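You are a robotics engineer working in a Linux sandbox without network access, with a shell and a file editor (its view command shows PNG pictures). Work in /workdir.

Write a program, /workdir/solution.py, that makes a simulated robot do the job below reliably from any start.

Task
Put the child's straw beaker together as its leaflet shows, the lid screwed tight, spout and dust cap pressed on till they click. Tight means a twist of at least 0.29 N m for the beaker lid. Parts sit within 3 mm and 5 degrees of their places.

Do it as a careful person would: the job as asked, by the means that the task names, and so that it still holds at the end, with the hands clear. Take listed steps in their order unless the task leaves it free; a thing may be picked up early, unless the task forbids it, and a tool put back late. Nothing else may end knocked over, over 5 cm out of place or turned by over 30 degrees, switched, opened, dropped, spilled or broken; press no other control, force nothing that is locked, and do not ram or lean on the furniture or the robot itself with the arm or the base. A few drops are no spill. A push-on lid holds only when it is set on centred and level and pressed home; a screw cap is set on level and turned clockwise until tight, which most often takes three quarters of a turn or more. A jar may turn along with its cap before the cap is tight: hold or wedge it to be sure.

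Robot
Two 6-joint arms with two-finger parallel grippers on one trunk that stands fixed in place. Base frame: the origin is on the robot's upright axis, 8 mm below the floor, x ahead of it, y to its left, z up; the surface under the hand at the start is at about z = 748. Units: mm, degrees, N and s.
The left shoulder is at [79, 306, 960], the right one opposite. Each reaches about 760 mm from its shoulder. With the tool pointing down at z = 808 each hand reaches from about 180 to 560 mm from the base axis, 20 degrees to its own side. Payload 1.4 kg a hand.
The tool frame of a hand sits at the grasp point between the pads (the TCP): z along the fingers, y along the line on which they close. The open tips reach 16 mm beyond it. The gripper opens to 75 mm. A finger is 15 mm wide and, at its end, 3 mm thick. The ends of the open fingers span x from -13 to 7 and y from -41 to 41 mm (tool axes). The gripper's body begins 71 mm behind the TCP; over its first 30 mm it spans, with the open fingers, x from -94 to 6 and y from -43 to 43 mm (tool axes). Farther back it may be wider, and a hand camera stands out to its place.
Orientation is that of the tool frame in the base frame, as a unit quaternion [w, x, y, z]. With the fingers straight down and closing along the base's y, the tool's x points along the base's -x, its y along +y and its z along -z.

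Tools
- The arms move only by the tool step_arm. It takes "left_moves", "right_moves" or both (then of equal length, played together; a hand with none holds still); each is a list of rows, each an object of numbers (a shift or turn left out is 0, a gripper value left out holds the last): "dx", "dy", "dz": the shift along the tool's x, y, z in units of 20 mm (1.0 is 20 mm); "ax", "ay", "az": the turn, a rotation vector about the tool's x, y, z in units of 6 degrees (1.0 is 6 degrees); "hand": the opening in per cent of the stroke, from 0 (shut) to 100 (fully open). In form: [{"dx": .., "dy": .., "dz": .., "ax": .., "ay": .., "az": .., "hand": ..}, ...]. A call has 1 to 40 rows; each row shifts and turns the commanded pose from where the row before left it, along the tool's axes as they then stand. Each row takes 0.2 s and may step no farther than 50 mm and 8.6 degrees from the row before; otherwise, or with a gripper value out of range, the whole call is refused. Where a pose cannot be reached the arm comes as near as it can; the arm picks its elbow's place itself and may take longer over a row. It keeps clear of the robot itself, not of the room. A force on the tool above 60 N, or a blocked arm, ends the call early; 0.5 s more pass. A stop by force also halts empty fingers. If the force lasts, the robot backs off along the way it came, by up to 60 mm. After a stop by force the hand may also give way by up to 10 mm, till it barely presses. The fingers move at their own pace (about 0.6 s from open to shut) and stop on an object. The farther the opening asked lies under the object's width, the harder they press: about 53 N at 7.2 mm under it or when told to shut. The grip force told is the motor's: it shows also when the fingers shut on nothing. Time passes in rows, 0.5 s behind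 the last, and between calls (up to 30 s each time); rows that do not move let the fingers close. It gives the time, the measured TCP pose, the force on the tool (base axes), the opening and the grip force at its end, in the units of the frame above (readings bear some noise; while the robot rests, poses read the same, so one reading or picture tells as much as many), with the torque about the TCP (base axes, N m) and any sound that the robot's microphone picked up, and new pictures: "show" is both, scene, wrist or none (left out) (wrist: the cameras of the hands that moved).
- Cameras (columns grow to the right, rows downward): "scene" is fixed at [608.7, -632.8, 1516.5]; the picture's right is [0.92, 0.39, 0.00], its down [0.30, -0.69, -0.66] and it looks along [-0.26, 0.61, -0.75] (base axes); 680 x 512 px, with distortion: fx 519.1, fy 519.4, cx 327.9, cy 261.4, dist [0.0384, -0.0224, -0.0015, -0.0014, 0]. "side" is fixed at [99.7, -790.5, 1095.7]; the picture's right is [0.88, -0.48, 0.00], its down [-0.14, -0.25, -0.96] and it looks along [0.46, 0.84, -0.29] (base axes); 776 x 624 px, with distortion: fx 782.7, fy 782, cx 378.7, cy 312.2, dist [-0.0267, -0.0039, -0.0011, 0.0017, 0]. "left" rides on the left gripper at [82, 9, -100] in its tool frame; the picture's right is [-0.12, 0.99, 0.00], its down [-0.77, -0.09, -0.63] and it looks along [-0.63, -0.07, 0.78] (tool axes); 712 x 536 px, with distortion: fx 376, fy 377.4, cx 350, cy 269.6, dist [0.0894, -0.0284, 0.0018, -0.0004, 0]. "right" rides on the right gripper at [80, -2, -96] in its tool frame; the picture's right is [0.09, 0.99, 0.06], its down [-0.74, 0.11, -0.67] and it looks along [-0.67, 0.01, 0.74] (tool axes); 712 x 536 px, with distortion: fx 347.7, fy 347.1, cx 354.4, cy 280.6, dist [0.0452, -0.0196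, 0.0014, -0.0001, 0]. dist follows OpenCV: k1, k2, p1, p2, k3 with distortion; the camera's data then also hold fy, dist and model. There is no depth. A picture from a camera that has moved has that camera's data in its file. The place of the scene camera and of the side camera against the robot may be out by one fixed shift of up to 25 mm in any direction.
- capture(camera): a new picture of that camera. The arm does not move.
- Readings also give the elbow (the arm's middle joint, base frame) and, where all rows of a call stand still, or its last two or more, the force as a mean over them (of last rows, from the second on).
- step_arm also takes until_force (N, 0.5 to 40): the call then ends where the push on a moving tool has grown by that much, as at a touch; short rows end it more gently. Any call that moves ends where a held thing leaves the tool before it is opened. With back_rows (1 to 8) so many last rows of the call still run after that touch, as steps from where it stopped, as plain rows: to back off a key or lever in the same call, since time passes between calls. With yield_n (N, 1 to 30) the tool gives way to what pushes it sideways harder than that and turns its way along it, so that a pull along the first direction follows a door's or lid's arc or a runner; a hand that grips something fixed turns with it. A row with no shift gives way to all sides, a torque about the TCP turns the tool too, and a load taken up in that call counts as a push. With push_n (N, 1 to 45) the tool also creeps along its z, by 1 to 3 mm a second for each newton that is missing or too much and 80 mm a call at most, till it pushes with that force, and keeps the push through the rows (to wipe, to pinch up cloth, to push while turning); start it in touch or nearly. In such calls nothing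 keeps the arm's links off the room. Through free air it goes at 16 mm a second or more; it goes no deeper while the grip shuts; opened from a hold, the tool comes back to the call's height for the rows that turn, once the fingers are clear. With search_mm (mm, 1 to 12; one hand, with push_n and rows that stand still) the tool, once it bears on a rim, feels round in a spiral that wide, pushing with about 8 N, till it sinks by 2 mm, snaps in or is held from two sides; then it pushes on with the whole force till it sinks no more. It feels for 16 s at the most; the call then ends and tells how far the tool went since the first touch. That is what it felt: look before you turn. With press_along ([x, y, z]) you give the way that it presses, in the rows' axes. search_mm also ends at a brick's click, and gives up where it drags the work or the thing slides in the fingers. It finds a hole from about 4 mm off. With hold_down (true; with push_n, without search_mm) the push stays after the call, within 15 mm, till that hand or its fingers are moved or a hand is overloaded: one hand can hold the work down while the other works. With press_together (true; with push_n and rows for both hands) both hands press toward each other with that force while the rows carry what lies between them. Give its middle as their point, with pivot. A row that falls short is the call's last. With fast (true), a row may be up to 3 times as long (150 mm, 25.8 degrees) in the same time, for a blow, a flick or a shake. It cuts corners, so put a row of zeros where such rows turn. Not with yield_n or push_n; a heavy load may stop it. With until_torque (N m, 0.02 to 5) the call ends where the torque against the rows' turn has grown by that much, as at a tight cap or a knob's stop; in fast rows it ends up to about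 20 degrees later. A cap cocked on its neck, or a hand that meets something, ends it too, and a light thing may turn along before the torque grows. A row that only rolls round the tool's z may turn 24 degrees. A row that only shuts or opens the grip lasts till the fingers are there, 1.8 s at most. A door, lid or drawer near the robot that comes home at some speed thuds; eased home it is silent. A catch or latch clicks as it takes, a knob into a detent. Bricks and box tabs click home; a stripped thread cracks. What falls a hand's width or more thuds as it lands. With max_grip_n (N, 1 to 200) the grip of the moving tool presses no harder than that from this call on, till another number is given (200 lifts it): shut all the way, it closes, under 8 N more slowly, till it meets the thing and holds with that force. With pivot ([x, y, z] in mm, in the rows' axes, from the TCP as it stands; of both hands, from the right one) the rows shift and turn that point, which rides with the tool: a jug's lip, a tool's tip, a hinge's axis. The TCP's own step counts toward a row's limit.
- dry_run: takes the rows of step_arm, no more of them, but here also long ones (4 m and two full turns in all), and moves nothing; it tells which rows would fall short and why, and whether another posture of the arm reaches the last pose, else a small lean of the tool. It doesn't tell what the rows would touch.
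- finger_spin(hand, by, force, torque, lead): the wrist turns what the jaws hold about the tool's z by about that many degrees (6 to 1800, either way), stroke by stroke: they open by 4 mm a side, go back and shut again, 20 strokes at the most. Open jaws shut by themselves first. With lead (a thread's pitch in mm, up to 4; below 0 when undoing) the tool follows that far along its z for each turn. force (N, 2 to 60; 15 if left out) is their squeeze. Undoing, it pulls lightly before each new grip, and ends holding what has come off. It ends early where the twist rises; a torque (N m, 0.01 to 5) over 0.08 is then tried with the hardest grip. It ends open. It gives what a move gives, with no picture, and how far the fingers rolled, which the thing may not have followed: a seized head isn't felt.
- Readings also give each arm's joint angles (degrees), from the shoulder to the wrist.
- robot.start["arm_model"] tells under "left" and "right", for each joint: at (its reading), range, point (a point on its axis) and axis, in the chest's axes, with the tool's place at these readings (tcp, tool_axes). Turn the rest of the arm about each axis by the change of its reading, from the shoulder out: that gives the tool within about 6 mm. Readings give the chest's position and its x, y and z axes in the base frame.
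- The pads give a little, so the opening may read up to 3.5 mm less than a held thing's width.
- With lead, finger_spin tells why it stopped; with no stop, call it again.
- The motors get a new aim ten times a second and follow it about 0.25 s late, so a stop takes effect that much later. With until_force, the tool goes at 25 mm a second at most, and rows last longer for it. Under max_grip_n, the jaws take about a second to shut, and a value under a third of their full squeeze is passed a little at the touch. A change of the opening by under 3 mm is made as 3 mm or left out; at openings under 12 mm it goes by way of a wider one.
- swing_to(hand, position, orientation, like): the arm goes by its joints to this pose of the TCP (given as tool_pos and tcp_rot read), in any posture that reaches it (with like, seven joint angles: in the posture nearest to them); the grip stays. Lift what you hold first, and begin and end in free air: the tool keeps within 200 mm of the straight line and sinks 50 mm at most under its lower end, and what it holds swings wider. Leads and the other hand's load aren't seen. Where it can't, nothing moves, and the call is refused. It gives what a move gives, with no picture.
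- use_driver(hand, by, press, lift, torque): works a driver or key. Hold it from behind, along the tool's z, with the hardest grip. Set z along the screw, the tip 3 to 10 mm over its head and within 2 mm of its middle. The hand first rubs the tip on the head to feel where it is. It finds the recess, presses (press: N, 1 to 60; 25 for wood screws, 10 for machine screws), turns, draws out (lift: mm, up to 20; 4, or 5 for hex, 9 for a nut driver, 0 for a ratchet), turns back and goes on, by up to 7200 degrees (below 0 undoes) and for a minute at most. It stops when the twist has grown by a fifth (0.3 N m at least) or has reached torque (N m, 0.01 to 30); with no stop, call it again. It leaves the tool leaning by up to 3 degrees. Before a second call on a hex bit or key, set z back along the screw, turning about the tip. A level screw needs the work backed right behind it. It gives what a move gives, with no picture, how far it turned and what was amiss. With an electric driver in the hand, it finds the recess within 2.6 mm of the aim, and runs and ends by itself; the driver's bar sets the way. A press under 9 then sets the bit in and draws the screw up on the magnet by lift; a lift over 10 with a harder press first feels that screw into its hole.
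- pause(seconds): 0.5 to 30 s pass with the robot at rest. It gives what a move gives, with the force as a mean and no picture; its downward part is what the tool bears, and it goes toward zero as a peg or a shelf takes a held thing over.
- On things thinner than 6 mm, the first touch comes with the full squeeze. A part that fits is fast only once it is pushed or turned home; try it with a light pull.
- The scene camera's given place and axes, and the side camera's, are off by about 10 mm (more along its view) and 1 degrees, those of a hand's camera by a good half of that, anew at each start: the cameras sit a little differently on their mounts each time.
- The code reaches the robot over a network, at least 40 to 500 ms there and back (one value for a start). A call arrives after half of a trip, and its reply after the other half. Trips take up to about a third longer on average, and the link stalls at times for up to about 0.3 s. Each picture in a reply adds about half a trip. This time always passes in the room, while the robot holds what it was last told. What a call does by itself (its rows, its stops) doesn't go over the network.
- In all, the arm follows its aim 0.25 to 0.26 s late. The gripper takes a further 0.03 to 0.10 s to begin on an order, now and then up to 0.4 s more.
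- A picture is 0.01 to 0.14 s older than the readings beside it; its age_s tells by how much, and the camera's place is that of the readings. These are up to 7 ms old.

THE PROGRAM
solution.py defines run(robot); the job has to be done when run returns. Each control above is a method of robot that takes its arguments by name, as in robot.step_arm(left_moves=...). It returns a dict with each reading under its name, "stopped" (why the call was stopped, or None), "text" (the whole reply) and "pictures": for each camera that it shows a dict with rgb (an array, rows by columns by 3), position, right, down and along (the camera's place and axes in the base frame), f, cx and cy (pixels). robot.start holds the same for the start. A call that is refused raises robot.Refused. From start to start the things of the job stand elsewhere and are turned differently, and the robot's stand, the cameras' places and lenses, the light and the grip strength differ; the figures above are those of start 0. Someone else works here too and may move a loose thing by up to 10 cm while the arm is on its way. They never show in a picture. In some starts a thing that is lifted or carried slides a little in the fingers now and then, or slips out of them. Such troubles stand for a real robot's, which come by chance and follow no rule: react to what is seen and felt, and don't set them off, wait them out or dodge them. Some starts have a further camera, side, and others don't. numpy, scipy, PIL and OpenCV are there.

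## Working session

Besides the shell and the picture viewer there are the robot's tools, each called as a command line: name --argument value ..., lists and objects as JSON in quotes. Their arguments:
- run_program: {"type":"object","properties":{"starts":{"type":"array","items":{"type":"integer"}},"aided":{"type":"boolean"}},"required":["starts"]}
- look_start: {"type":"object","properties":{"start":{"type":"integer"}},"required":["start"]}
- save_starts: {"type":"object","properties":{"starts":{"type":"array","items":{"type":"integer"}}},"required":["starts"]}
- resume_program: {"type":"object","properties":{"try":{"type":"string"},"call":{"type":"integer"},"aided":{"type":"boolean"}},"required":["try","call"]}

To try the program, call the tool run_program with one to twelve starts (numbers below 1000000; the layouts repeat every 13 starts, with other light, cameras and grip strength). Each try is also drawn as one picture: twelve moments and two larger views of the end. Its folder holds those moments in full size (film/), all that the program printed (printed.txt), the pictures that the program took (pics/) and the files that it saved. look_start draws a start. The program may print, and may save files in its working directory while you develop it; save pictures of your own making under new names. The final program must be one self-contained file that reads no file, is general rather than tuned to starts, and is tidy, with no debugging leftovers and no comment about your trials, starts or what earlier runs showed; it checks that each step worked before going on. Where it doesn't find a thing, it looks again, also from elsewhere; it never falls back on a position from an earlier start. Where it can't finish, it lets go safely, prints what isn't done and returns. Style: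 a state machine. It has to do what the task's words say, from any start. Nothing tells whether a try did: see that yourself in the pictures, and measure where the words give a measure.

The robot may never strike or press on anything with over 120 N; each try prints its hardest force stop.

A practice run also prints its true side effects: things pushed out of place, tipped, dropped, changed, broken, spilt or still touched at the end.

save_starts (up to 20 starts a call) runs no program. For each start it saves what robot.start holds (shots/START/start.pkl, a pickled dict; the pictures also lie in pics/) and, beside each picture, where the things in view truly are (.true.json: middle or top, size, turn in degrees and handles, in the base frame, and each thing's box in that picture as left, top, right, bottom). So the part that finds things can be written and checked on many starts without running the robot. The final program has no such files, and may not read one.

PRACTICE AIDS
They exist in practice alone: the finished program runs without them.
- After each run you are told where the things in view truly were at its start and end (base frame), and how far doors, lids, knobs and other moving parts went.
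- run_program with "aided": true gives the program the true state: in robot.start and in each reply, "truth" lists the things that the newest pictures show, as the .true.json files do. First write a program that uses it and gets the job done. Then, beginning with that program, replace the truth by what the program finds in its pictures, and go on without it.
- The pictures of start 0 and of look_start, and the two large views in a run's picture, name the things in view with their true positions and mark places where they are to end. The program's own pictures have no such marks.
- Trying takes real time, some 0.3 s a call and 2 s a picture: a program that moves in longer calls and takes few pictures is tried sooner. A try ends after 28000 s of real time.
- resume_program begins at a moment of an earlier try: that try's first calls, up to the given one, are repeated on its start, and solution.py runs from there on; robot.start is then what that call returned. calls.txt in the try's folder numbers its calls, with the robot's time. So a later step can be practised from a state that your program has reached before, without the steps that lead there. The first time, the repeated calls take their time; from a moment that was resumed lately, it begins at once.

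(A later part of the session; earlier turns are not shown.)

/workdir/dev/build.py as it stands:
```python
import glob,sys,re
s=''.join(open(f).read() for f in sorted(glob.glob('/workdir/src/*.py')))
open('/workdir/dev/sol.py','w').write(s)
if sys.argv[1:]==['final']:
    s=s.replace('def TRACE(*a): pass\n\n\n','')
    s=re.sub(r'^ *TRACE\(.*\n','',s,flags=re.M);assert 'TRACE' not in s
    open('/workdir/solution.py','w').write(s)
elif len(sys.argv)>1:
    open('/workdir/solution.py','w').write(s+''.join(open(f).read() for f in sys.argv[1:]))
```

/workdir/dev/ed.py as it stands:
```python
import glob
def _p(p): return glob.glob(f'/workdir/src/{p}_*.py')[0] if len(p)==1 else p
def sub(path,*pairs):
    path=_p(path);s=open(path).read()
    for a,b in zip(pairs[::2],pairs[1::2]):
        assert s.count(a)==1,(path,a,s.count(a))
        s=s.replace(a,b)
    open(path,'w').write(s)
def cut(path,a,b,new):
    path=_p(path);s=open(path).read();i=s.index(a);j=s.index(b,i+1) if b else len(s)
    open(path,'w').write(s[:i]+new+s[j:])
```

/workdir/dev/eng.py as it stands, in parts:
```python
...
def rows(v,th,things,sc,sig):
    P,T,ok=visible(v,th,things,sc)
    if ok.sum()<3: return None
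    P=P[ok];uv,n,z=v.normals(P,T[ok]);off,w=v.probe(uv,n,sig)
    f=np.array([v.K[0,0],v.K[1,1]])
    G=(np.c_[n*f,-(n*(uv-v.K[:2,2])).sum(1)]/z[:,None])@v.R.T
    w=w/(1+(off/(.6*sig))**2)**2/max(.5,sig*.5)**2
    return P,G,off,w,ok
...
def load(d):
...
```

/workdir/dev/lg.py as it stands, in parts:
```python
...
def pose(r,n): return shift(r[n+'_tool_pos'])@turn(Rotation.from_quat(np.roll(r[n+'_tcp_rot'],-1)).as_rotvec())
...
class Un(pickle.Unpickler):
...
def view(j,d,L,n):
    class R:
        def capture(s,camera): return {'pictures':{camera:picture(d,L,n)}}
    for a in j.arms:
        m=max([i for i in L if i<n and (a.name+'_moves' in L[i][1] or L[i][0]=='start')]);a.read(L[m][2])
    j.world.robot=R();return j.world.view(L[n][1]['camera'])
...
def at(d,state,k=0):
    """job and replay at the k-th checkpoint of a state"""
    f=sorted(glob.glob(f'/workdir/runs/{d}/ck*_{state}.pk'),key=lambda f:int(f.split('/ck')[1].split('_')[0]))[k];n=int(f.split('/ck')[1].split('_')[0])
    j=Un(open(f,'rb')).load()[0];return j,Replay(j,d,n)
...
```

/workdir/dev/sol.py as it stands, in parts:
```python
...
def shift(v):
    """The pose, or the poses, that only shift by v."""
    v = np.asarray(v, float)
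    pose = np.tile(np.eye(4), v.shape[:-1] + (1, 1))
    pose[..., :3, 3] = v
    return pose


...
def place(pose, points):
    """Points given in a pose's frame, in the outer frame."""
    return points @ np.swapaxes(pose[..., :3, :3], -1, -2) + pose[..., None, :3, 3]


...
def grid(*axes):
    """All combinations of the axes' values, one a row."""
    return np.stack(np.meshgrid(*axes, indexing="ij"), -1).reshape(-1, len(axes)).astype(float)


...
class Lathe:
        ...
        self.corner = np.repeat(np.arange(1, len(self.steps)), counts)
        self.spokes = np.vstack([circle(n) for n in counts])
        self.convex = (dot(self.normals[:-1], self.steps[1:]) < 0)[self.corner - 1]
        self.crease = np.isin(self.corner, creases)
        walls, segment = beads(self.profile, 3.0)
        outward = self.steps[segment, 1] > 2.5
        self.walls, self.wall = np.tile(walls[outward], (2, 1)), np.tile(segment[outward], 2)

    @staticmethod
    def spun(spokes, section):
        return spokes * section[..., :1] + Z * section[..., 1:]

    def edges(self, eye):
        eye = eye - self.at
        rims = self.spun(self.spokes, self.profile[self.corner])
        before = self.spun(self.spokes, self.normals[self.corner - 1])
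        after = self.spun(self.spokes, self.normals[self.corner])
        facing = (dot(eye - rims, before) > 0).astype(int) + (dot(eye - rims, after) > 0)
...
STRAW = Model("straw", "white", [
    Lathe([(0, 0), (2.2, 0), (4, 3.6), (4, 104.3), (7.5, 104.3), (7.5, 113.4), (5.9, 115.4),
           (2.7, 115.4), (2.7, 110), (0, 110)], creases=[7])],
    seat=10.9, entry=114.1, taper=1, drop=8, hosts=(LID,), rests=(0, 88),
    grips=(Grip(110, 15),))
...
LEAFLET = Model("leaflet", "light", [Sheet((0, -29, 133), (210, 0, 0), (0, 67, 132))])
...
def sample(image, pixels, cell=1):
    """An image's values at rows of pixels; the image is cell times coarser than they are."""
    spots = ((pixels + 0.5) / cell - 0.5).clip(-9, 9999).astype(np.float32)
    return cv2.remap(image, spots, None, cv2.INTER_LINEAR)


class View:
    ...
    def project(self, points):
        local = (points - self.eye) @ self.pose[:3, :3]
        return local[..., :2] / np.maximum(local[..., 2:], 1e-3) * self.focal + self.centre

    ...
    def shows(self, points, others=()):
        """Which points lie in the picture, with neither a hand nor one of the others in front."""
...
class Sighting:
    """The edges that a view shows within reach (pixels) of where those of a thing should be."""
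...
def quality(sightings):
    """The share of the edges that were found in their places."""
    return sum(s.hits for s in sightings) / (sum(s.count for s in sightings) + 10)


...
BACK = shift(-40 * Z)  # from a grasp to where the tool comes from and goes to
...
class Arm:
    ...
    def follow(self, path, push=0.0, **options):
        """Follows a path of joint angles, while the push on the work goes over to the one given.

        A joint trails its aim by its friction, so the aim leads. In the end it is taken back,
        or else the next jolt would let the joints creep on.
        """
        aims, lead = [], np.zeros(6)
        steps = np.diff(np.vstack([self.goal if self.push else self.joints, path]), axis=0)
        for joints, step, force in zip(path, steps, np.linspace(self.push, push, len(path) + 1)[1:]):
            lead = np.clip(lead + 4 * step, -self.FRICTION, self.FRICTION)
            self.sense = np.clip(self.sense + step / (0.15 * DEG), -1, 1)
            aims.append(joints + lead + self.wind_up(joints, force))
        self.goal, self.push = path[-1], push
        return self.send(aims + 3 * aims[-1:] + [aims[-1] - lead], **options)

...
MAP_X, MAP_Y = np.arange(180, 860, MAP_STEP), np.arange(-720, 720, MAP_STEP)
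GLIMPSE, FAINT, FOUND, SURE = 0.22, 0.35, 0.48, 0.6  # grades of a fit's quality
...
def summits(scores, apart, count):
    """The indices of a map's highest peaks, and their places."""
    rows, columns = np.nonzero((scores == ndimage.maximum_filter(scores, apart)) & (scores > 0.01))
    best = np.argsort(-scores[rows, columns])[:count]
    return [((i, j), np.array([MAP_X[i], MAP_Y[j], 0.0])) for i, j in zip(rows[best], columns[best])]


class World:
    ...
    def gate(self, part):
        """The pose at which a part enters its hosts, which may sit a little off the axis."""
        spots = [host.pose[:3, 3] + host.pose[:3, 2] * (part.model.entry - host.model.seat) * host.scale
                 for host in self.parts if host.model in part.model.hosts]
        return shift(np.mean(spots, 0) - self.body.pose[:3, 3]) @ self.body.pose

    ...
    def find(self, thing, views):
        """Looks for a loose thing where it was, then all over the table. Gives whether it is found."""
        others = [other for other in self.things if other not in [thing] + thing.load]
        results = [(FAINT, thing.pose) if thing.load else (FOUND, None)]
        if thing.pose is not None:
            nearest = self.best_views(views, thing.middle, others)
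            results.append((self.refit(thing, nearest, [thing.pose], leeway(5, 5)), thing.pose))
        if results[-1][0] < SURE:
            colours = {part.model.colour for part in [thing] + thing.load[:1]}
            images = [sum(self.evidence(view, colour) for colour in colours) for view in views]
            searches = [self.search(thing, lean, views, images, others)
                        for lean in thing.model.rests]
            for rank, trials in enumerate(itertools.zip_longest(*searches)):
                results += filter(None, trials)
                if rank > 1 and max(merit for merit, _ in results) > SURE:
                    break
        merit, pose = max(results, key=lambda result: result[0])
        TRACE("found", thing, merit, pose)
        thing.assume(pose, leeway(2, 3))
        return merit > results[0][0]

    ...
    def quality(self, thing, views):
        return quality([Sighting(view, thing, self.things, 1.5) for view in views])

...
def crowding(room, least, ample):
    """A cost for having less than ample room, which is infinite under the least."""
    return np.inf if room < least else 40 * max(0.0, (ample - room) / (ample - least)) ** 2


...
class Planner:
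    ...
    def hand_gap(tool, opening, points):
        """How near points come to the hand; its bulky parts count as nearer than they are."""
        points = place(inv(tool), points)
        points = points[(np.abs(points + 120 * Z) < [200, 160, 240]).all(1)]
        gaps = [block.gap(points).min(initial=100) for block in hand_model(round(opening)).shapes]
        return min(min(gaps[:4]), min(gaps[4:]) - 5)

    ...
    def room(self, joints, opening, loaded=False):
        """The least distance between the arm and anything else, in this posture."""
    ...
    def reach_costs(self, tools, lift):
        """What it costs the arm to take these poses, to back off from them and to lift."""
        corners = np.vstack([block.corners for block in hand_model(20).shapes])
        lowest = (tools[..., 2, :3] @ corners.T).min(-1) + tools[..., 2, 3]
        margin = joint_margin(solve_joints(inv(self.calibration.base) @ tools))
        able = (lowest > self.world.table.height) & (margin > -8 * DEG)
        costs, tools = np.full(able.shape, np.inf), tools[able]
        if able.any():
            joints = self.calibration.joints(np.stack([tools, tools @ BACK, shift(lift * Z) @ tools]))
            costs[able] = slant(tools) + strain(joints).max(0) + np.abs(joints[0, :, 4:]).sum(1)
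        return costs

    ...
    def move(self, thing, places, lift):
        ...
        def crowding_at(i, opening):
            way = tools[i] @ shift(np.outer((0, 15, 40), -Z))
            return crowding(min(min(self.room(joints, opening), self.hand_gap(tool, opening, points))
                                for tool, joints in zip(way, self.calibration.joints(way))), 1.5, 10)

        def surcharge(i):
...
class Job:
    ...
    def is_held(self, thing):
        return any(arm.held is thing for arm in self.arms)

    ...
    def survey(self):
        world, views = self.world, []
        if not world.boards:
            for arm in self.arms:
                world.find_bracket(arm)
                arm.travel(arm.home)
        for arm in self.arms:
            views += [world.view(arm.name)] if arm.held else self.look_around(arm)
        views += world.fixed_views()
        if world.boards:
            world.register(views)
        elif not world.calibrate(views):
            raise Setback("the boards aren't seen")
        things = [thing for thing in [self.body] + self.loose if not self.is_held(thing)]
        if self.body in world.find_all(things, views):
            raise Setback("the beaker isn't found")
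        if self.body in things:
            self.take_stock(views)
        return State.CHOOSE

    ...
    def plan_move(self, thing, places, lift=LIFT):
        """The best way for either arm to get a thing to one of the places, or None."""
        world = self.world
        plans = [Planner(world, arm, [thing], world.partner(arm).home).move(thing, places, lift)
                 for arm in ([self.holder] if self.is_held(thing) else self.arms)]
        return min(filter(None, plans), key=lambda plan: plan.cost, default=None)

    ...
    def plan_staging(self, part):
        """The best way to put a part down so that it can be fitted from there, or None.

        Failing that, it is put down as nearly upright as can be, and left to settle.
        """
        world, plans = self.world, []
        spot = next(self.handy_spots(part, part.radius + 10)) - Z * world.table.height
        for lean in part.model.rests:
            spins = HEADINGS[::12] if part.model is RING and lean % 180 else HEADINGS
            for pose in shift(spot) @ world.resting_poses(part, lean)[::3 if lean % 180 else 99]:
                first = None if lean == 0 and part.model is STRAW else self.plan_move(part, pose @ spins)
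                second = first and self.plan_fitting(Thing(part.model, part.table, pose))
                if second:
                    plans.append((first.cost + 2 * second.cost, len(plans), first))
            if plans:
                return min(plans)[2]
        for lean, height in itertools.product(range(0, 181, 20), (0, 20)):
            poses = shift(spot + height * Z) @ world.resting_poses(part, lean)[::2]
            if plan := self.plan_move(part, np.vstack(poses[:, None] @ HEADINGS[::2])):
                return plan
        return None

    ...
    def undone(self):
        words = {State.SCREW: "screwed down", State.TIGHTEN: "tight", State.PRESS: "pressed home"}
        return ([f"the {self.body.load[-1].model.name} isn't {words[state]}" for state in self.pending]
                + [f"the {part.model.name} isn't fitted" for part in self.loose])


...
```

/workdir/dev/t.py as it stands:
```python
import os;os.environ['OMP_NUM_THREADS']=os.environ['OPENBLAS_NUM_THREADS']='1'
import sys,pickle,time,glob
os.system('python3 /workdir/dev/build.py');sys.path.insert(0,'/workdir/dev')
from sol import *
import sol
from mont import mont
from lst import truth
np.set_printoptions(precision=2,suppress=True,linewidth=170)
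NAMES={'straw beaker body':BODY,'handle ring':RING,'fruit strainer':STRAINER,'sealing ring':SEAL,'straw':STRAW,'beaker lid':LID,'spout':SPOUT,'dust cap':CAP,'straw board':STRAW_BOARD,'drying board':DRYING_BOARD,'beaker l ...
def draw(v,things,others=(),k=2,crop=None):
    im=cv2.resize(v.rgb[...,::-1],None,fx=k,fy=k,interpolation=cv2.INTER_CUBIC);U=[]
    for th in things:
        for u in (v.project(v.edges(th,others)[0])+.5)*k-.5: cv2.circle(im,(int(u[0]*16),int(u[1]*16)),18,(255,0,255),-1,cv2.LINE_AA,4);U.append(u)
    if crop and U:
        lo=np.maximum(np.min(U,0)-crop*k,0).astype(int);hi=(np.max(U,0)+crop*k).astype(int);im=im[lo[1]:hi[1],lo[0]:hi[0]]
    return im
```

```bash
cd /workdir && python3 - <<'E'
import sys;sys.path.insert(0,'dev')
from ed import *
sub('d','''        for joints, step, force in zip(path, steps, np.linspace(self.push, push, len(path) + 1)[1:]):
''','''        forces = np.linspace(self.push, push, len(path) + 1)[1:]
        for joints, step, force in zip(path, steps, forces):
''')
sub('e','''    return [((i, j), np.array([MAP_X[i], MAP_Y[j], 0.0])) for i, j in zip(rows[best], columns[best])]
''','''    return [((i, j), X * MAP_X[i] + Y * MAP_Y[j]) for i, j in zip(rows[best], columns[best])]
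''','''        spots = [host.pose[:3, 3] + host.pose[:3, 2] * (part.model.entry - host.model.seat) * host.scale
''','''        spots = [(host.pose @ shift(Z * (part.model.entry - host.model.seat) * host.scale))[:3, 3]
''','''"""Looks for a loose thing where it was, then all over the table. Gives whether it is found."""''','''"""Looks for a thing where it was, then all over the table. Gives whether it is found."""''',
'''    @staticmethod
    def name_board(''','''    def is_registered(self, view):
        """Whether a view's pose can be trusted: a fixed camera has to agree with the boards."""
        return bool(view.calibration) or quality(
            [Sighting(view, board, self.things, 1.5) for board in self.boards]) > FOUND

    @staticmethod
    def name_board(''')
sub('f','''            joints = self.calibration.joints(np.stack([tools, tools @ BACK, shift(lift * Z) @ tools]))
''','''            poses = np.stack([tools, tools @ BACK, shift(lift * Z) @ tools])
            joints = self.calibration.joints(poses)
''','''            return crowding(min(min(self.room(joints, opening), self.hand_gap(tool, opening, points))
                                for tool, joints in zip(way, self.calibration.joints(way))), 1.5, 10)
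''','''            rooms = [self.room(joints, opening) for joints in self.calibration.joints(way)]
            rooms += [self.hand_gap(tool, opening, points) for tool in way]
            return crowding(min(rooms), 1.5, 10)
''')
sub('g','''        for lean in part.model.rests:
            spins''','''        for lean in part.model.rests[1:] if part.model is STRAW else part.model.rests:
            spins''','''first = None if lean == 0 and part.model is STRAW else self.plan_move(part, pose @ spins)''','''first = self.plan_move(part, pose @ spins)''',
'''        return ([f"the {self.body.load[-1].model.name} isn't {words[state]}" for state in self.pending]
                + [f"the {part.model.name} isn't fitted" for part in self.loose])
''','''        lacks = [(self.body.load[-1], words[state]) for state in self.pending]
        lacks += [(part, "fitted") for part in self.loose]
        return [f"the {part.model.name} isn't {lack}" for part, lack in lacks]
''','''        things = [thing for thing in [self.body] + self.loose if not self.is_held(thing)]
''','''        views = list(filter(world.is_registered, views))
        things = [thing for thing in [self.body] + self.loose if not self.is_held(thing)]
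''')
E
python3 dev/build.py; cat > dev/x.py <<'E'
from lg import *
o=[]
for d in sorted(glob.glob('/workdir/runs/03[045]_*')):
    d=d.split('/')[-1]
    try: j,R=at(d,'CHOOSE',0)
    except Exception as e: continue
    W=j.world;S=LEAFLET.shapes[0];g=grid(np.linspace(1,-1,130),np.linspace(-1,1,300))
    P=place(W.leaflet.pose,S.middle+g[:,::-1]@S.halves)
    vs=[view(j,d,R.L,n) for n in R.L if 4<n<R.n-2 and R.L[n][0]=='capture']
    v=max(vs,key=lambda v:v.shows(P[::97]).mean())
    im=sample(v.rgb,v.project(P).reshape(130,300,2))[...,::-1];im=(im*(235/np.percentile(im,85))).clip(0,255).astype(np.uint8);o.append(im)
o+= [0*o[0]]*(-len(o)%6)
cv2.imwrite('/tmp/m.jpg',np.vstack([np.hstack(o[i:i+6]) for i in range(0,len(o),6)]))
E
cd dev; python3 x.py
```

```text
(no output)
```

View /tmp/m.jpg

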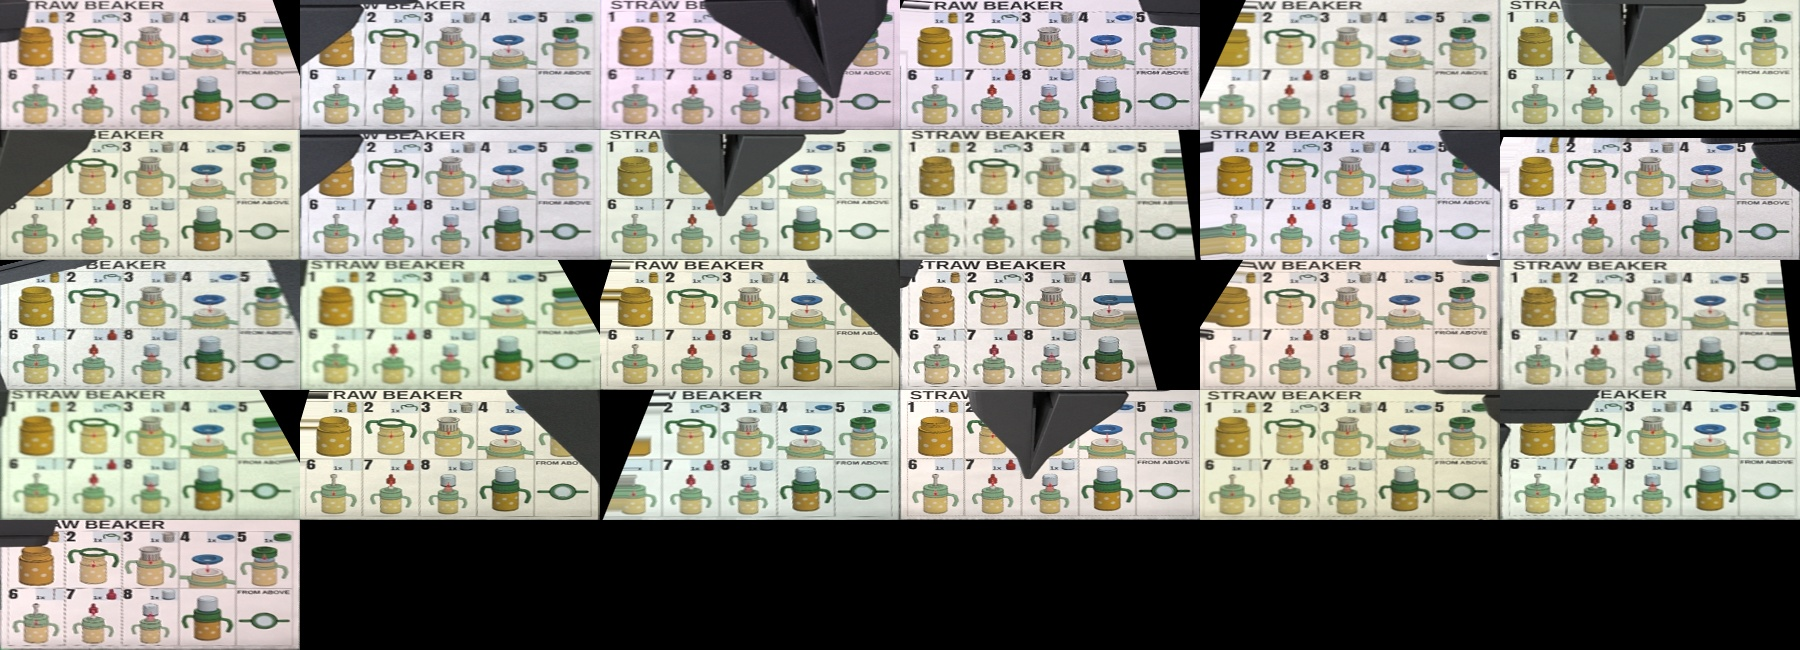

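```bash
cd /workdir && echo '{"setbacks":4}' > dev/cfg.json; python3 dev/build.py dev/h.py; df -h /workdir | tail -1
```

```text
/dev/vda        252G  7.5G   74G  10% /
```

run_program --starts '[24,25,39,40,41,42,43,44,45,46,47,48]'

```text
start 24: the program ran to its end; ended at 1735 s after 787 calls; force stops 0; side effects: none; picture: runs/045_start24/film.png
truly, at the start (base frame, mm): straw beaker body middle [468.0, -88.0, 780.0], turned 2.0 degrees; handle ring middle [557.0, 244.0, 764.0], turned 142.0 degrees; fruit strainer middle [394.0, 143.0, 765.0], turned 78.0 degrees; sealing ring middle [439.0, 81.0, 753.0], turned -150.0 degrees; straw middle [515.0, -437.0, 796.0], turned -108.0 degrees; beaker lid middle [388.0, -464.0, 756.0], turned -158.0 degrees; spout middle [563.0, -388.0, 752.0], turned -127.0 degrees; dust cap middle [326.0, -226.0, 756.0], turned -117.0 degrees; straw board middle [482.0, -353.0, 756.0], turned -99.0 degrees; drying board middle [500.0, 136.0, 765.0], turned -93.0 degrees
truly, at the end (base frame, mm): straw beaker body middle [396.0, -45.0, 780.0], turned -34.0 degrees; handle ring middle [396.0, -45.0, 786.0], turned 62.0 degrees; fruit strainer middle [395.0, -45.0, 805.0], turned 22.0 degrees; sealing ring middle [395.0, -46.0, 828.0], turned 152.0 degrees; straw middle [395.0, -44.0, 799.0], turned -43.0 degrees; beaker lid middle [396.0, -45.0, 829.0], turned 82.0 degrees; spout middle [396.0, -45.0, 857.0], turned -104.0 degrees; dust cap middle [396.0, -45.0, 860.0], turned 177.0 degrees; straw board middle [482.0, -353.0, 756.0], turned -99.0 degrees; drying board middle [499.0, 136.0, 765.0], turned -93.0 degrees
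END 787 cpu=304 []

start 25: the program ran to its end; ended at 1592 s after 631 calls; force stops 0; side effects: none; picture: runs/045_start25/film.png
truly, at the start (base frame, mm): straw beaker body middle [498.0, -88.0, 782.0], turned 66.0 degrees; handle ring middle [661.0, 176.0, 766.0], turned -5.0 degrees; fruit strainer middle [509.0, 273.0, 767.0], turned -104.0 degrees; sealing ring middle [462.0, 117.0, 755.0], turned -13.0 degrees; straw middle [525.0, -378.0, 797.0], turned -25.0 degrees; beaker lid middle [375.0, -370.0, 757.0], turned -168.0 degrees; spout middle [422.0, -321.0, 754.0], turned -21.0 degrees; dust cap middle [458.0, -485.0, 758.0], turned 0.0 degrees; straw board middle [493.0, -318.0, 758.0], turned -111.0 degrees; drying board middle [529.0, 162.0, 767.0], turned -101.0 degrees
truly, at the end (base frame, mm): straw beaker body middle [405.0, -60.0, 782.0], turned 49.0 degrees; handle ring middle [405.0, -60.0, 787.0], turned -30.0 degrees; beaker lid middle [405.0, -60.0, 830.0], turned 53.0 degrees; spout middle [405.0, -60.0, 858.0], turned -173.0 degrees; dust cap middle [405.0, -60.0, 861.0], turned 91.0 degrees; straw board middle [493.0, -318.0, 758.0], turned -111.0 degrees; drying board middle [529.0, 162.0, 767.0], turned -101.0 degrees
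SETBACK 295 TIGHTEN (4): the right arm stopped: stopped in row 5 (right hand): the held thing left the tool; the commanded pose is now the measured one
SETBACK 490 SET_ON (6): the right arm stopped: stopped in row 14 (right hand): the held thing left the tool; the commanded pose is now the measured one
END 631 cpu=264 []

start 39: the program ran to its end; ended at 1241 s after 528 calls; force stops 0; side effects: none; picture: runs/045_start39/film.png
truly, at the start (base frame, mm): straw beaker body middle [475.0, -127.0, 796.0], turned 126.0 degrees; handle ring middle [658.0, 188.0, 780.0], turned -46.0 degrees; fruit strainer middle [485.0, 274.0, 781.0], turned -95.0 degrees; sealing ring middle [471.0, 102.0, 769.0], turned 69.0 degrees; straw middle [499.0, -405.0, 812.0], turned -123.0 degrees; beaker lid middle [545.0, -368.0, 772.0], turned 174.0 degrees; spout middle [361.0, -317.0, 768.0], turned -35.0 degrees; dust cap middle [276.0, -328.0, 772.0], turned 77.0 degrees; straw board middle [436.0, -343.0, 772.0], turned -100.0 degrees; drying board middle [534.0, 155.0, 782.0], turned -95.0 degrees
truly, at the end (base frame, mm): straw beaker body middle [396.0, -46.0, 796.0], turned 108.0 degrees; handle ring middle [395.0, -46.0, 802.0], turned -96.0 degrees; fruit strainer middle [396.0, -47.0, 821.0], turned -172.0 degrees; sealing ring middle [396.0, -47.0, 845.0], turned 30.0 degrees; straw middle [397.0, -46.0, 816.0], turned -60.0 degrees; beaker lid middle [396.0, -46.0, 846.0], turned 40.0 degrees; spout middle [396.0, -46.0, 874.0], turned -130.0 degrees; dust cap middle [396.0, -46.0, 877.0], turned -20.0 degrees; straw board middle [436.0, -343.0, 772.0], turned -100.0 degrees; drying board middle [534.0, 155.0, 782.0], turned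 -94.0 degrees
END 528 cpu=240 []

start 40: the program ran to its end; ended at 1208 s after 541 calls; force stops 0; side effects: none; picture: runs/045_start40/film.png
truly, at the start (base frame, mm): straw beaker body middle [533.0, 94.0, 784.0], turned 95.0 degrees; handle ring middle [553.0, 327.0, 758.0], turned 171.0 degrees; fruit strainer middle [449.0, 391.0, 768.0], turned 0.0 degrees; sealing ring middle [390.0, 238.0, 755.0], turned 120.0 degrees; straw middle [575.0, -229.0, 801.0], turned 88.0 degrees; beaker lid middle [478.0, -265.0, 757.0], turned 87.0 degrees; spout middle [438.0, -439.0, 745.0], turned -71.0 degrees; dust cap middle [390.0, -270.0, 767.0], turned 41.0 degrees; drying board middle [451.0, 303.0, 768.0], turned -88.0 degrees
truly, at the end (base frame, mm): straw beaker body middle [354.0, 21.0, 784.0], turned 130.0 degrees; handle ring middle [353.0, 22.0, 790.0], turned 130.0 degrees; fruit strainer middle [354.0, 22.0, 811.0], turned -56.0 degrees; sealing ring middle [354.0, 22.0, 836.0], turned 36.0 degrees; beaker lid middle [354.0, 21.0, 837.0], turned -111.0 degrees; spout middle [354.0, 21.0, 868.0], turned 18.0 degrees; dust cap middle [354.0, 21.0, 871.0], turned 87.0 degrees; drying board middle [451.0, 304.0, 768.0], turned -88.0 degrees; straw board middle [482.0, -197.0, 758.0], turned -80.0 degrees
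SETBACK 61 PICK (0): the beaker body isn't seen where it should be
END 541 cpu=208 []

start 41: the program ran to its end; ended at 1354 s after 563 calls; force stops 0; side effects: none; picture: runs/045_start41/film.png
truly, at the start (base frame, mm): straw beaker body middle [494.0, -74.0, 786.0], turned 86.0 degrees; handle ring middle [590.0, 242.0, 770.0], turned -52.0 degrees; fruit strainer middle [434.0, 163.0, 771.0], turned 42.0 degrees; sealing ring middle [490.0, 72.0, 759.0], turned -101.0 degrees; straw middle [550.0, -395.0, 802.0], turned 61.0 degrees; beaker lid middle [360.0, -434.0, 758.0], turned -118.0 degrees; spout middle [579.0, -295.0, 758.0], turned -117.0 degrees; dust cap middle [375.0, -326.0, 770.0], turned -55.0 degrees; straw board middle [500.0, -352.0, 762.0], turned -77.0 degrees; drying board middle [545.0, 133.0, 772.0], turned -87.0 degrees
truly, at the end (base frame, mm): straw beaker body middle [411.0, -55.0, 786.0], turned 48.0 degrees; handle ring middle [411.0, -56.0, 792.0], turned -132.0 degrees; fruit strainer middle [410.0, -56.0, 811.0], turned -25.0 degrees; sealing ring middle [410.0, -55.0, 835.0], turned -174.0 degrees; straw middle [411.0, -55.0, 806.0], turned 105.0 degrees; beaker lid middle [411.0, -55.0, 836.0], turned 123.0 degrees; spout middle [411.0, -55.0, 864.0], turned -66.0 degrees; dust cap middle [411.0, -55.0, 867.0], turned -5.0 degrees; straw board middle [500.0, -352.0, 762.0], turned -77.0 degrees
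END 563 cpu=382 []

start 42: the program ran to its end; ended at 1089 s after 481 calls; force stops 0; side effects: none; picture: runs/045_start42/film.png
truly, at the start (base frame, mm): straw beaker body middle [489.0, -75.0, 781.0], turned -26.0 degrees; handle ring middle [586.0, 256.0, 769.0], turned -165.0 degrees; fruit strainer middle [498.0, 371.0, 755.0], turned 146.0 degrees; sealing ring middle [433.0, 144.0, 755.0], turned -70.0 degrees; straw middle [534.0, -358.0, 797.0], turned -160.0 degrees; beaker lid middle [347.0, -265.0, 757.0], turned 71.0 degrees; spout middle [605.0, -250.0, 746.0], turned -146.0 degrees; dust cap middle [578.0, -302.0, 766.0], turned -96.0 degrees; straw board middle [481.0, -334.0, 758.0], turned -77.0 degrees; drying board middle [503.0, 185.0, 767.0], turned -104.0 degrees
truly, at the end (base frame, mm): straw beaker body middle [383.0, -39.0, 781.0], turned -110.0 degrees; handle ring middle [383.0, -40.0, 787.0], turned 44.0 degrees; fruit strainer middle [383.0, -40.0, 806.0], turned -144.0 degrees; sealing ring middle [383.0, -40.0, 829.0], turned 158.0 degrees; straw middle [383.0, -39.0, 801.0], turned -172.0 degrees; beaker lid middle [383.0, -39.0, 830.0], turned 109.0 degrees; spout middle [383.0, -39.0, 858.0], turned -47.0 degrees; dust cap middle [383.0, -39.0, 861.0], turned -59.0 degrees; straw board middle [487.0, -329.0, 758.0], turned -77.0 degrees; drying board middle [503.0, 185.0, 767.0], turned -104.0 degrees
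END 481 cpu=180 []

start 43: the program ran to its end; ended at 1272 s after 450 calls; force stops 0; side effects: none; picture: runs/045_start43/film.png
truly, at the start (base frame, mm): straw beaker body middle [520.0, -122.0, 787.0], turned 117.0 degrees; handle ring middle [718.0, 142.0, 775.0], turned -97.0 degrees; fruit strainer middle [644.0, 196.0, 773.0], turned 91.0 degrees; sealing ring middle [535.0, 86.0, 761.0], turned 52.0 degrees; straw middle [476.0, -437.0, 802.0], turned 78.0 degrees; beaker lid middle [561.0, -372.0, 764.0], turned 90.0 degrees; spout middle [483.0, -360.0, 760.0], turned -167.0 degrees; dust cap middle [358.0, -314.0, 772.0], turned -15.0 degrees; straw board middle [460.0, -371.0, 764.0], turned -114.0 degrees
truly, at the end (base frame, mm): straw beaker body middle [432.0, -114.0, 787.0], turned 99.0 degrees; handle ring middle [431.0, -114.0, 793.0], turned -171.0 degrees; fruit strainer middle [431.0, -114.0, 811.0], turned 27.0 degrees; sealing ring middle [431.0, -114.0, 834.0], turned -10.0 degrees; straw middle [432.0, -114.0, 806.0], turned 109.0 degrees; beaker lid middle [432.0, -114.0, 834.0], turned -61.0 degrees; spout middle [432.0, -114.0, 862.0], turned -111.0 degrees; dust cap middle [432.0, -114.0, 865.0], turned 15.0 degrees; straw board middle [460.0, -371.0, 764.0], turned -114.0 degrees
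END 450 cpu=225 []

start 44: the program ran to its end; ended at 1177 s after 504 calls; force stops 0; side effects: straw cup base is still touched; picture: runs/045_start44/film.png
truly, at the start (base frame, mm): straw beaker body middle [507.0, 28.0, 793.0], turned 53.0 degrees; handle ring middle [611.0, 293.0, 767.0], turned -7.0 degrees; fruit strainer middle [398.0, 316.0, 776.0], turned -15.0 degrees; sealing ring middle [475.0, 143.0, 763.0], turned -30.0 degrees; straw middle [627.0, -317.0, 810.0], turned 20.0 degrees; beaker lid middle [443.0, -158.0, 766.0], turned 115.0 degrees; spout middle [585.0, -391.0, 762.0], turned 15.0 degrees; dust cap middle [458.0, -364.0, 775.0], turned 61.0 degrees; straw board middle [549.0, -277.0, 766.0], turned -85.0 degrees; drying board middle [528.0, 215.0, 777.0], turned -81.0 degrees
truly, at the end (base frame, mm): straw beaker body middle [317.0, -408.0, 975.0], turned 138.0 degrees; handle ring middle [321.0, -409.0, 969.0], turned 0.0 degrees; straw middle [627.0, -317.0, 810.0], turned 20.0 degrees; beaker lid middle [356.0, -411.0, 939.0], turned 68.0 degrees; spout middle [585.0, -391.0, 762.0], turned 15.0 degrees; dust cap middle [458.0, -364.0, 775.0], turned 61.0 degrees; straw board middle [549.0, -277.0, 766.0], turned -85.0 degrees; drying board middle [528.0, 215.0, 777.0], turned -81.0 degrees
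SETBACK 369 TIGHTEN (4): the left fingers stopped at 0.0 mm, not 63
SETBACK 408 CHOOSE (4): the beaker body can't be put down as it is held
SETBACK 440 CHOOSE (4): the beaker body can't be put down as it is held
SETBACK 472 CHOOSE (4): the beaker body can't be put down as it is held
SETBACK 504 CHOOSE (4): the beaker body can't be put down as it is held
END 504 cpu=182 ["the lid isn't tight"]

start 45: the program ran to its end; ended at 1056 s after 451 calls; force stops 0; side effects: none; picture: runs/045_start45/film.png
truly, at the start (base frame, mm): straw beaker body middle [497.0, -83.0, 784.0], turned -50.0 degrees; handle ring middle [392.0, 235.0, 768.0], turned -15.0 degrees; fruit strainer middle [423.0, 300.0, 769.0], turned 25.0 degrees; sealing ring middle [412.0, 143.0, 756.0], turned 128.0 degrees; straw middle [491.0, -385.0, 801.0], turned 165.0 degrees; beaker lid middle [466.0, -285.0, 759.0], turned -107.0 degrees; spout middle [531.0, -350.0, 755.0], turned 165.0 degrees; dust cap middle [352.0, -369.0, 768.0], turned 134.0 degrees; straw board middle [450.0, -334.0, 759.0], turned -95.0 degrees; drying board middle [486.0, 184.0, 769.0], turned -106.0 degrees
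truly, at the end (base frame, mm): straw beaker body middle [362.0, -7.0, 784.0], turned -48.0 degrees; handle ring middle [362.0, -7.0, 790.0], turned -59.0 degrees; fruit strainer middle [362.0, -7.0, 809.0], turned 41.0 degrees; sealing ring middle [362.0, -7.0, 834.0], turned 147.0 degrees; straw middle [362.0, -7.0, 804.0], turned 18.0 degrees; beaker lid middle [362.0, -7.0, 835.0], turned 141.0 degrees; spout middle [362.0, -7.0, 863.0], turned -130.0 degrees; dust cap middle [362.0, -7.0, 867.0], turned -166.0 degrees; straw board middle [450.0, -334.0, 759.0], turned -95.0 degrees; drying board middle [486.0, 184.0, 769.0], turned -106.0 degrees
END 451 cpu=185 []

start 46: the program ran to its end; ended at 1211 s after 578 calls; force stops 0; side effects: straw cup base on the floor; straw cup ring on the floor; straw cup basket on the floor; straw cup seal on the floor; straw cup lid on the floor; picture: runs/045_start46/film.png
truly, at the start (base frame, mm): straw beaker body middle [471.0, 115.0, 791.0], turned -128.0 degrees; handle ring middle [525.0, 361.0, 767.0], turned -177.0 degrees; fruit strainer middle [446.0, 455.0, 776.0], turned 40.0 degrees; sealing ring middle [376.0, 287.0, 764.0], turned -136.0 degrees; straw middle [565.0, -189.0, 807.0], turned 160.0 degrees; beaker lid middle [591.0, -44.0, 767.0], turned -160.0 degrees; spout middle [516.0, -143.0, 763.0], turned -50.0 degrees; dust cap middle [491.0, -251.0, 775.0], turned 176.0 degrees; drying board middle [439.0, 342.0, 777.0], turned -94.0 degrees; straw board middle [489.0, -135.0, 767.0], turned -90.0 degrees
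truly, at the end (base frame, mm): straw beaker body middle [504.0, 294.0, 32.0], turned 102.0 degrees; handle ring middle [498.0, 292.0, 33.0], turned -80.0 degrees; straw middle [565.0, -189.0, 807.0], turned 160.0 degrees; beaker lid middle [455.0, 285.0, 32.0], turned -79.0 degrees; spout middle [511.0, -147.0, 763.0], turned -140.0 degrees; dust cap middle [491.0, -251.0, 775.0], turned 176.0 degrees; drying board middle [434.0, 342.0, 777.0], turned -93.0 degrees; straw board middle [489.0, -135.0, 767.0], turned -90.0 degrees
SETBACK 120 SET_ON (1): the left arm stopped: stopped in row 5 (left hand): the held thing left the tool; the commanded pose is now the measured one
SETBACK 404 PUT_DOWN (4): the left arm stopped: stopped in row 17 (left hand): the held thing left the tool; the commanded pose is now the measured one
SETBACK 466 SURVEY (4): the beaker isn't found
SETBACK 522 SURVEY (4): the beaker isn't found
SETBACK 578 SURVEY (4): the beaker isn't found
END 578 cpu=242 ["the straw isn't fitted"]

start 47: the program ran to its end; ended at 1210 s after 499 calls; force stops 0; side effects: none; picture: runs/045_start47/film.png
truly, at the start (base frame, mm): straw beaker body middle [533.0, 87.0, 794.0], turned -176.0 degrees; handle ring middle [529.0, 363.0, 779.0], turned -63.0 degrees; fruit strainer middle [573.0, -272.0, 780.0], turned 45.0 degrees; sealing ring middle [362.0, 240.0, 768.0], turned 39.0 degrees; straw middle [614.0, -236.0, 810.0], turned -80.0 degrees; beaker lid middle [595.0, -60.0, 771.0], turned 102.0 degrees; spout middle [393.0, -283.0, 760.0], turned -177.0 degrees; dust cap middle [325.0, 396.0, 779.0], turned -174.0 degrees; drying board middle [418.0, 295.0, 780.0], turned -91.0 degrees; straw board middle [542.0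, -182.0, 771.0], turned -68.0 degrees
truly, at the end (base frame, mm): straw beaker body middle [375.0, 35.0, 794.0], turned -135.0 degrees; handle ring middle [375.0, 36.0, 800.0], turned -45.0 degrees; fruit strainer middle [375.0, 36.0, 818.0], turned 41.0 degrees; sealing ring middle [375.0, 36.0, 841.0], turned -80.0 degrees; straw middle [375.0, 35.0, 813.0], turned -66.0 degrees; beaker lid middle [375.0, 35.0, 842.0], turned -104.0 degrees; spout middle [375.0, 35.0, 869.0], turned -123.0 degrees; dust cap middle [375.0, 35.0, 872.0], turned 70.0 degrees; drying board middle [418.0, 295.0, 780.0], turned -91.0 degrees; straw board middle [542.0, -182.0, 771.0], turned -68.0 degrees
END 499 cpu=215 []

start 48: the program ran to its end; ended at 1532 s after 646 calls; force stops 0; side effects: none; picture: runs/045_start48/film.png
truly, at the start (base frame, mm): straw beaker body middle [430.0, 206.0, 788.0], turned -175.0 degrees; handle ring middle [474.0, 503.0, 770.0], turned 8.0 degrees; fruit strainer middle [501.0, -161.0, 771.0], turned 136.0 degrees; sealing ring middle [299.0, 380.0, 758.0], turned -100.0 degrees; straw middle [518.0, -103.0, 805.0], turned -140.0 degrees; beaker lid middle [576.0, -7.0, 761.0], turned -134.0 degrees; spout middle [410.0, -233.0, 749.0], turned 118.0 degrees; dust cap middle [294.0, 552.0, 770.0], turned -104.0 degrees; drying board middle [353.0, 451.0, 772.0], turned -82.0 degrees; straw board middle [444.0, -39.0, 761.0], turned -76.0 degrees
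truly, at the end (base frame, mm): straw beaker body middle [306.0, 114.0, 788.0], turned 150.0 degrees; handle ring middle [306.0, 115.0, 794.0], turned -83.0 degrees; straw middle [306.0, 115.0, 809.0], turned -79.0 degrees; beaker lid middle [306.0, 114.0, 841.0], turned 68.0 degrees; spout middle [306.0, 114.0, 872.0], turned 101.0 degrees; dust cap middle [306.0, 114.0, 875.0], turned 64.0 degrees; drying board middle [353.0, 451.0, 772.0], turned -82.0 degrees
SETBACK 61 PICK (0): the beaker body isn't seen where it should be
SETBACK 223 SET_ON (2): the right arm stopped: out of reach
SETBACK 387 TIGHTEN (4): the left arm stopped: stopped in row 12 (left hand): the held thing left the tool; the commanded pose is now the measured one
END 646 cpu=273 []
```

```bash
cd /workdir; python3 dev/st.py 045 | cut -c1-900
```

```text
045_start24 | 58 body r c3 p10 put | 76 ring l c10 p10 h d0.7,-3 s0.7,1.5 | 111 stra l c3 p10 h h h d1.2,-2! d0.5,0! h h h d1.1,-0! d0.8,-5 s0.7,-0.2 | 209 seal l c9 p10 h h d0.9,-2 s1.1,0.6 | 254 lid r c17 p0 h d1.7,-4 s0.2,3.8 scr s0.4,1.9 s0.7,0.7 s0.8,-0.2 tig tw4:0.71 put | 363 stra r c16 p10 h d1.0,-4 s0.9,-0.1 | 413 spou r c67 p50 h d1.8,-4 s0.3,0.7 pre 12 !heard: snap 20 | 467 cap r c5 p10 h h h h h h d2.6,0! d2.8,1! h h h h d0.8,-0! d0.4,-1! h h h d1.8,0! d1.8,1! h h d0.8,-0! d0.7,-0! h h h d1.9,1! d1.3,0! h h h d1.0,-0! d0.1,-0! h h h h h h d0.8,-0! d0.4,-4 s1.1,0.9 pre 12 20 28 !heard: snap 36 LOW 484cdus0.43 

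045_start25 | 58 body r c3 p10 put | 75 ring l c31 p40 h d0.9,-4 s0.5,0.8 | 110 stra l c7 p20 h h h h h d2.0,-5 s1.0,0.3 | 169 seal l c10 p10 h h h d1.3,-0! d1.5,-2 s0.9,-0.4 | 213 lid r c18 p0 h d1.9,-4 s0.4,4.2 scr s0.2,2.4 s0.3,1.0 s0.7,0.3 tig !stopped in row 5 (ri <<295 TIGHTEN (4): the right arm stopped: stopped in row 5 (righ>> tig tw6:1.04 put | 399 stra r c22 p10 h d0.3,-2 s0.7,0.2 | 436 spou r c70 p60 h d2.8,-6 s0.1,1.5 pre !heard: snap 12 | 481 cap r c3 p10 !heard: thud, stopped <<490 SET_ON (6): the right arm stopped: stopped in row 14 (righ>> | 552 cap r c4 p100 put | 571 cap r c40 p50 h h h d0.4,-4 s0.6,1.8 pre 12 20 28 !heard: snap 36 LOW 92than0.40 586tdus0.39 592tdus0.40 605tbea0.44 

045_start39 | 58 body r c1 p0 put | 76 ring l c34 p40 h h d1.1,-6 s0.8,0.6 | 114 stra l c8 p20 h h h d1.2,-4 s0.6,-0.1 | 154 seal l c13 p10 h h d0.7,-3 s1.2,0.5 | 188 lid r c19 p0 h h h d0.9,-3 s0.3,3.9 scr s0.4,2.7 s0.6,1.7 s0.6,-0.6 tig tw5:0.76 put | 324 stra r c16 p10 h d0.8,-2 s0.7,0.3 | 358 spou r c65 p60 h h h h d1.3,-6 s0.4,1.2 pre 12 !heard: snap 20 | 422 cap r c33 p40 h h h h h h d0.3,-4 s1.8,1.1 pre 12 !heard: snap 20 LOW 440tbea0.21 443cdus0.43 

045_start40 | 58 body l c13 p20 <<61 PICK (0): the beaker body isn't seen where it should be>> | 122 body l c6 p10 put | 142 ring l c98 p40 h h h d2.3,-6 s0.8,0.6 | 180 stra l c2 p0 h h d1.5,-4 s0.4,-0.1 | 219 seal l c8 p0 h d0.6,-4 s0.5,0.1 | 255 lid r c20 p10 h d0.4,-3 s0.4,5.8 scr s0.4,3.6 s0.5,1.8 s0.4,0.3 tig tw17:0.03 tw13:0.66 put | 396 stra r c22 p20 h d1.2,-4 s0.9,0.4 | 429 spou r c61 p80 h h d1.8,-7 s0.9,1.8 pre 12 20 !heard: snap 28 | 484 cap r c4 p10 h h d0.1,-3 s0.4,1.7 pre 12 20 !heard: snap 28 LOW 61tbea0.03 499tdus0.40 

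045_start41 | 58 body r c3 p10 put | 77 ring l c18 p20 h d2.1,-2 s0.5,0.2 | 110 stra l c7 p20 h d3.3,2! d3.4,2! h h h d0.6,-0! d1.1,-0! h h h h d0.3,-0! d0.1,-0! h h d1.0,2! d1.4,2! h h d0.6,0! d2.0,-3 s0.8,0.2 | 222 seal l c10 p10 h d0.8,-3 s0.9,0.5 | 253 lid r c13 p0 h d1.1,-4 s0.4,4.1 scr s0.6,2.7 s0.2,0.9 s0.6,-0.2 tig tw7:0.77 put | 366 stra r c13 p10 h h d0.7,-3 s0.7,0.3 | 413 spou r c28 p100 put | 434 spou r c64 p80 put | 451 spou r c68 p80 h d1.9,-4 s1.4,1.5 pre 12 20 !heard: snap 28 | 497 cap r c2 p10 h d1.2,-0! d0.9,-1! h h d0.6,-3 s0.5,1.3 pre 12 20 !heard: snap 28 LOW 437tspo0.44 

045_start42 | 58 body r c3 p10 put | 77 ring l c11 p20 h d2.5,-3 s0.8,1.1 | 111 stra l c59 p70 h d1.6,-7 s1.7,-0.6 | 142 seal l c11 p10 h d0.6,0! d0.7,0! h h d1.1,-2 s1.7,0.5 | 194 lid r c18 p0 h d1.4,-4 BIND8 s0.4,5.2 scr s1.5,3.2 s0.9,2.3 s0.4,0.9 s0.3,-0.4 tig tw5:0.82 put | 321 stra r c22 p20 h h h d0.9,-5 s0.7,0.6 | 365 spou r c99 p50 h h d1.6,-6 s0.3,1.2 pre 12 !heard: snap 20 | 422 cap r c7 p20 h h d0.5,-4 s0.8,1.3 pre 12 20 28 36 !heard: snap 44 LOW 385tspo0.40 

045_start43 | 58 body r c2 p10 put | 75 ring l c106 p40 h h h d0.3,-5 s1.5,1.5 | 115 stra l c15 p30 h h d1.4,-2 s0.9,0.7 | 152 seal l c25 p30 h d1.3,-2 s1.3,0.7 | 187 lid r c25 p10 h h d1.9,-4 s0.2,3.9 scr s0.2,2.0 s0.0,0.5 s0.4,-1.1 tig tw5:0.94 put | 308 stra r c11 p10 h h h d0.8,-6 s0.9,0.4 | 352 spou r c68 p50 h d1.8,-5 s0.5,0.2 pre 12 20 28 36 !heard: snap 44 | 406 cap r c2 p10 h d0.4,-4 s1.1,1.4 pre 12 !heard: snap 20 LOW 89than0.21 94chan0.38 99than0.39 102chan0.40 105than0.42 108than0.41 370tbea0.44 421tdus0.44 

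045_start44 | 58 body l c12 p20 put | 80 ring l c88 p40 h h d0.8,0! d0.9,-0! h h d0.7,-0! d0.2,-0! h h d0.1,-2 s0.2,1.6 | 146 stra l c8 p20 h d0.7,-0! d1.0,-0! h h d2.1,-7 s1.4,0.2 | 198 seal l c11 p10 h d1.4,-0! d2.5,-0! h h d1.6,-2! d1.6,-2 s1.2,0.2 | 245 lid r c18 p0 h h d0.3,-1! d1.9,-4 s0.3,5.3 scr s0.5,2.4 s1.1,1.5 s1.3,0.6 tig tw17:0.26 <<369 TIGHTEN (4): the left fingers stopped at 0.0 mm, not 63>> <<408 CHOOSE (4): the beaker body can't be put down as it is hel>> <<440 CHOOSE (4): the beaker body can't be put down as it is hel>> <<472 CHOOSE (4): the beaker body can't be put down as it is hel>> <<504 CHOOSE (4): the beaker body can't be put down as it is hel>> LOW  

045_start45 | 58 body r c4 p10 put | 78 ring l c16 p10 h d1.9,-6 s1.1,1.2 | 110 stra l c2 p0 h h d1.9,-6 s1.3,-0.5 | 149 seal l c10 p0 h d1.2,-4 s1.6,0.3 | 184 lid r c15 p0 h h d2.2,-2 s0.4,4.3 scr s0.1,1.9 s0.2,0.5 s0.2,-0.2 tig tw4:0.63 put | 302 stra r c21 p20 h d0.7,-4 s1.1,1.3 | 341 spou r c73 p70 h h d0.8,-7 s0.9,0.9 pre !heard: snap 12 | 399 cap r c2 p10 h d0.3,-3 s0.7,0.8 pre !heard: snap 12 LOW  

045_start46 | 58 body l c3 p10 put | 74 ring l c92 p50 h d1.7,-4 s0.9,0.6 | 106 stra l c1 p0 !stopped in row 5 (le <<120 SET_ON (1): the left arm stopped: stopped in row 5 (left h>> | 182 stra l c71 p80 h d2.0,-2 d2.1,-2 s0.6,-0.0 | 221 seal l c9 p0 h d1.2,-1! d1.1,-1! h h h d0.4,-6 s1.3,-0.5 | 276 lid r c44 p30 h d0.4,-5 s0.3,5.0 scr s0.3,3.1 s0.3,1.8 s0.6,0.3 tig tw17:0.13 tw6:0.8 put !heard: thud, thud, s <<404 PUT_DOWN (4): the left arm stopped: stopped in row 17 (lef>> <<466 SURVEY (4): the beaker isn't found>> <<522 SURVEY (4): the beaker isn't found>> <<578 SURVEY (4): the beaker isn't found>> LOW  

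045_start47 | 58 body l c8 p20 put | 77 ring l c17 p10 h d1.6,-6 s0.6,0.7 | 109 stra r c9 p20 h d1.1,-0! d1.4,-0! h h h h d2.0,-4 s0.8,0.0 | 163 seal l c9 p0 h h d1.1,-3 s1.1,0.3 | 198 lid r c45 p30 h h d1.8,-3 s0.4,5.1 scr s0.4,3.0 s0.2,1.6 s0.8,0.6 tig tw17:-0.02 tw6:0.6 put | 345 stra r c28 p20 h h d0.9,-3 s0.8,0.1 | 383 spou r c56 p60 h h h d1.9,-6 s0.3,1.3 pre 12 20 !heard: snap 28 | 443 cap l c6 p10 h h h d0.4,-3 s0.5,1.5 pre !heard: snap 12 LOW 457tdus0.43 

045_start48 | 58 body l c3 p0 <<61 PICK (0): the beaker body isn't seen where it should be>> | 118 body l c2 p0 put | 137 ring l c25 p10 h d2.4,-7 s1.1,1.3 | 168 stra r c16 p20 h d0.4,-3 s0.3,-0.6 | 204 seal l c22 p10 !right hand out of re <<223 SET_ON (2): the right arm stopped: out of reach>> h d2.4,-0! d2.6,-1! h h h d0.7,-4 s1.9,0.5 | 303 lid r c30 p30 h d2.2,-4 s0.4,5.6 scr s0.4,3.0 s0.6,1.0 s0.4,-0.2 tig !stopped in row 12 (l <<387 TIGHTEN (4): the left arm stopped: stopped in row 12 (left>> tig tw13:0.77 put | 495 stra r c20 p20 h d1.3,-6 s0.4,0.6 | 531 spou r c54 p70 h h d2.5,-5 s0.2,1.6 pre 12 !heard: snap 20 | 587 cap l c2 p0 h h d0.1,-5 s0.6,1.6 pre 12 20 28 36 !heard: snap 44 LOW 61tbea0.03 599tdus0.36 605tdus0.43 
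```

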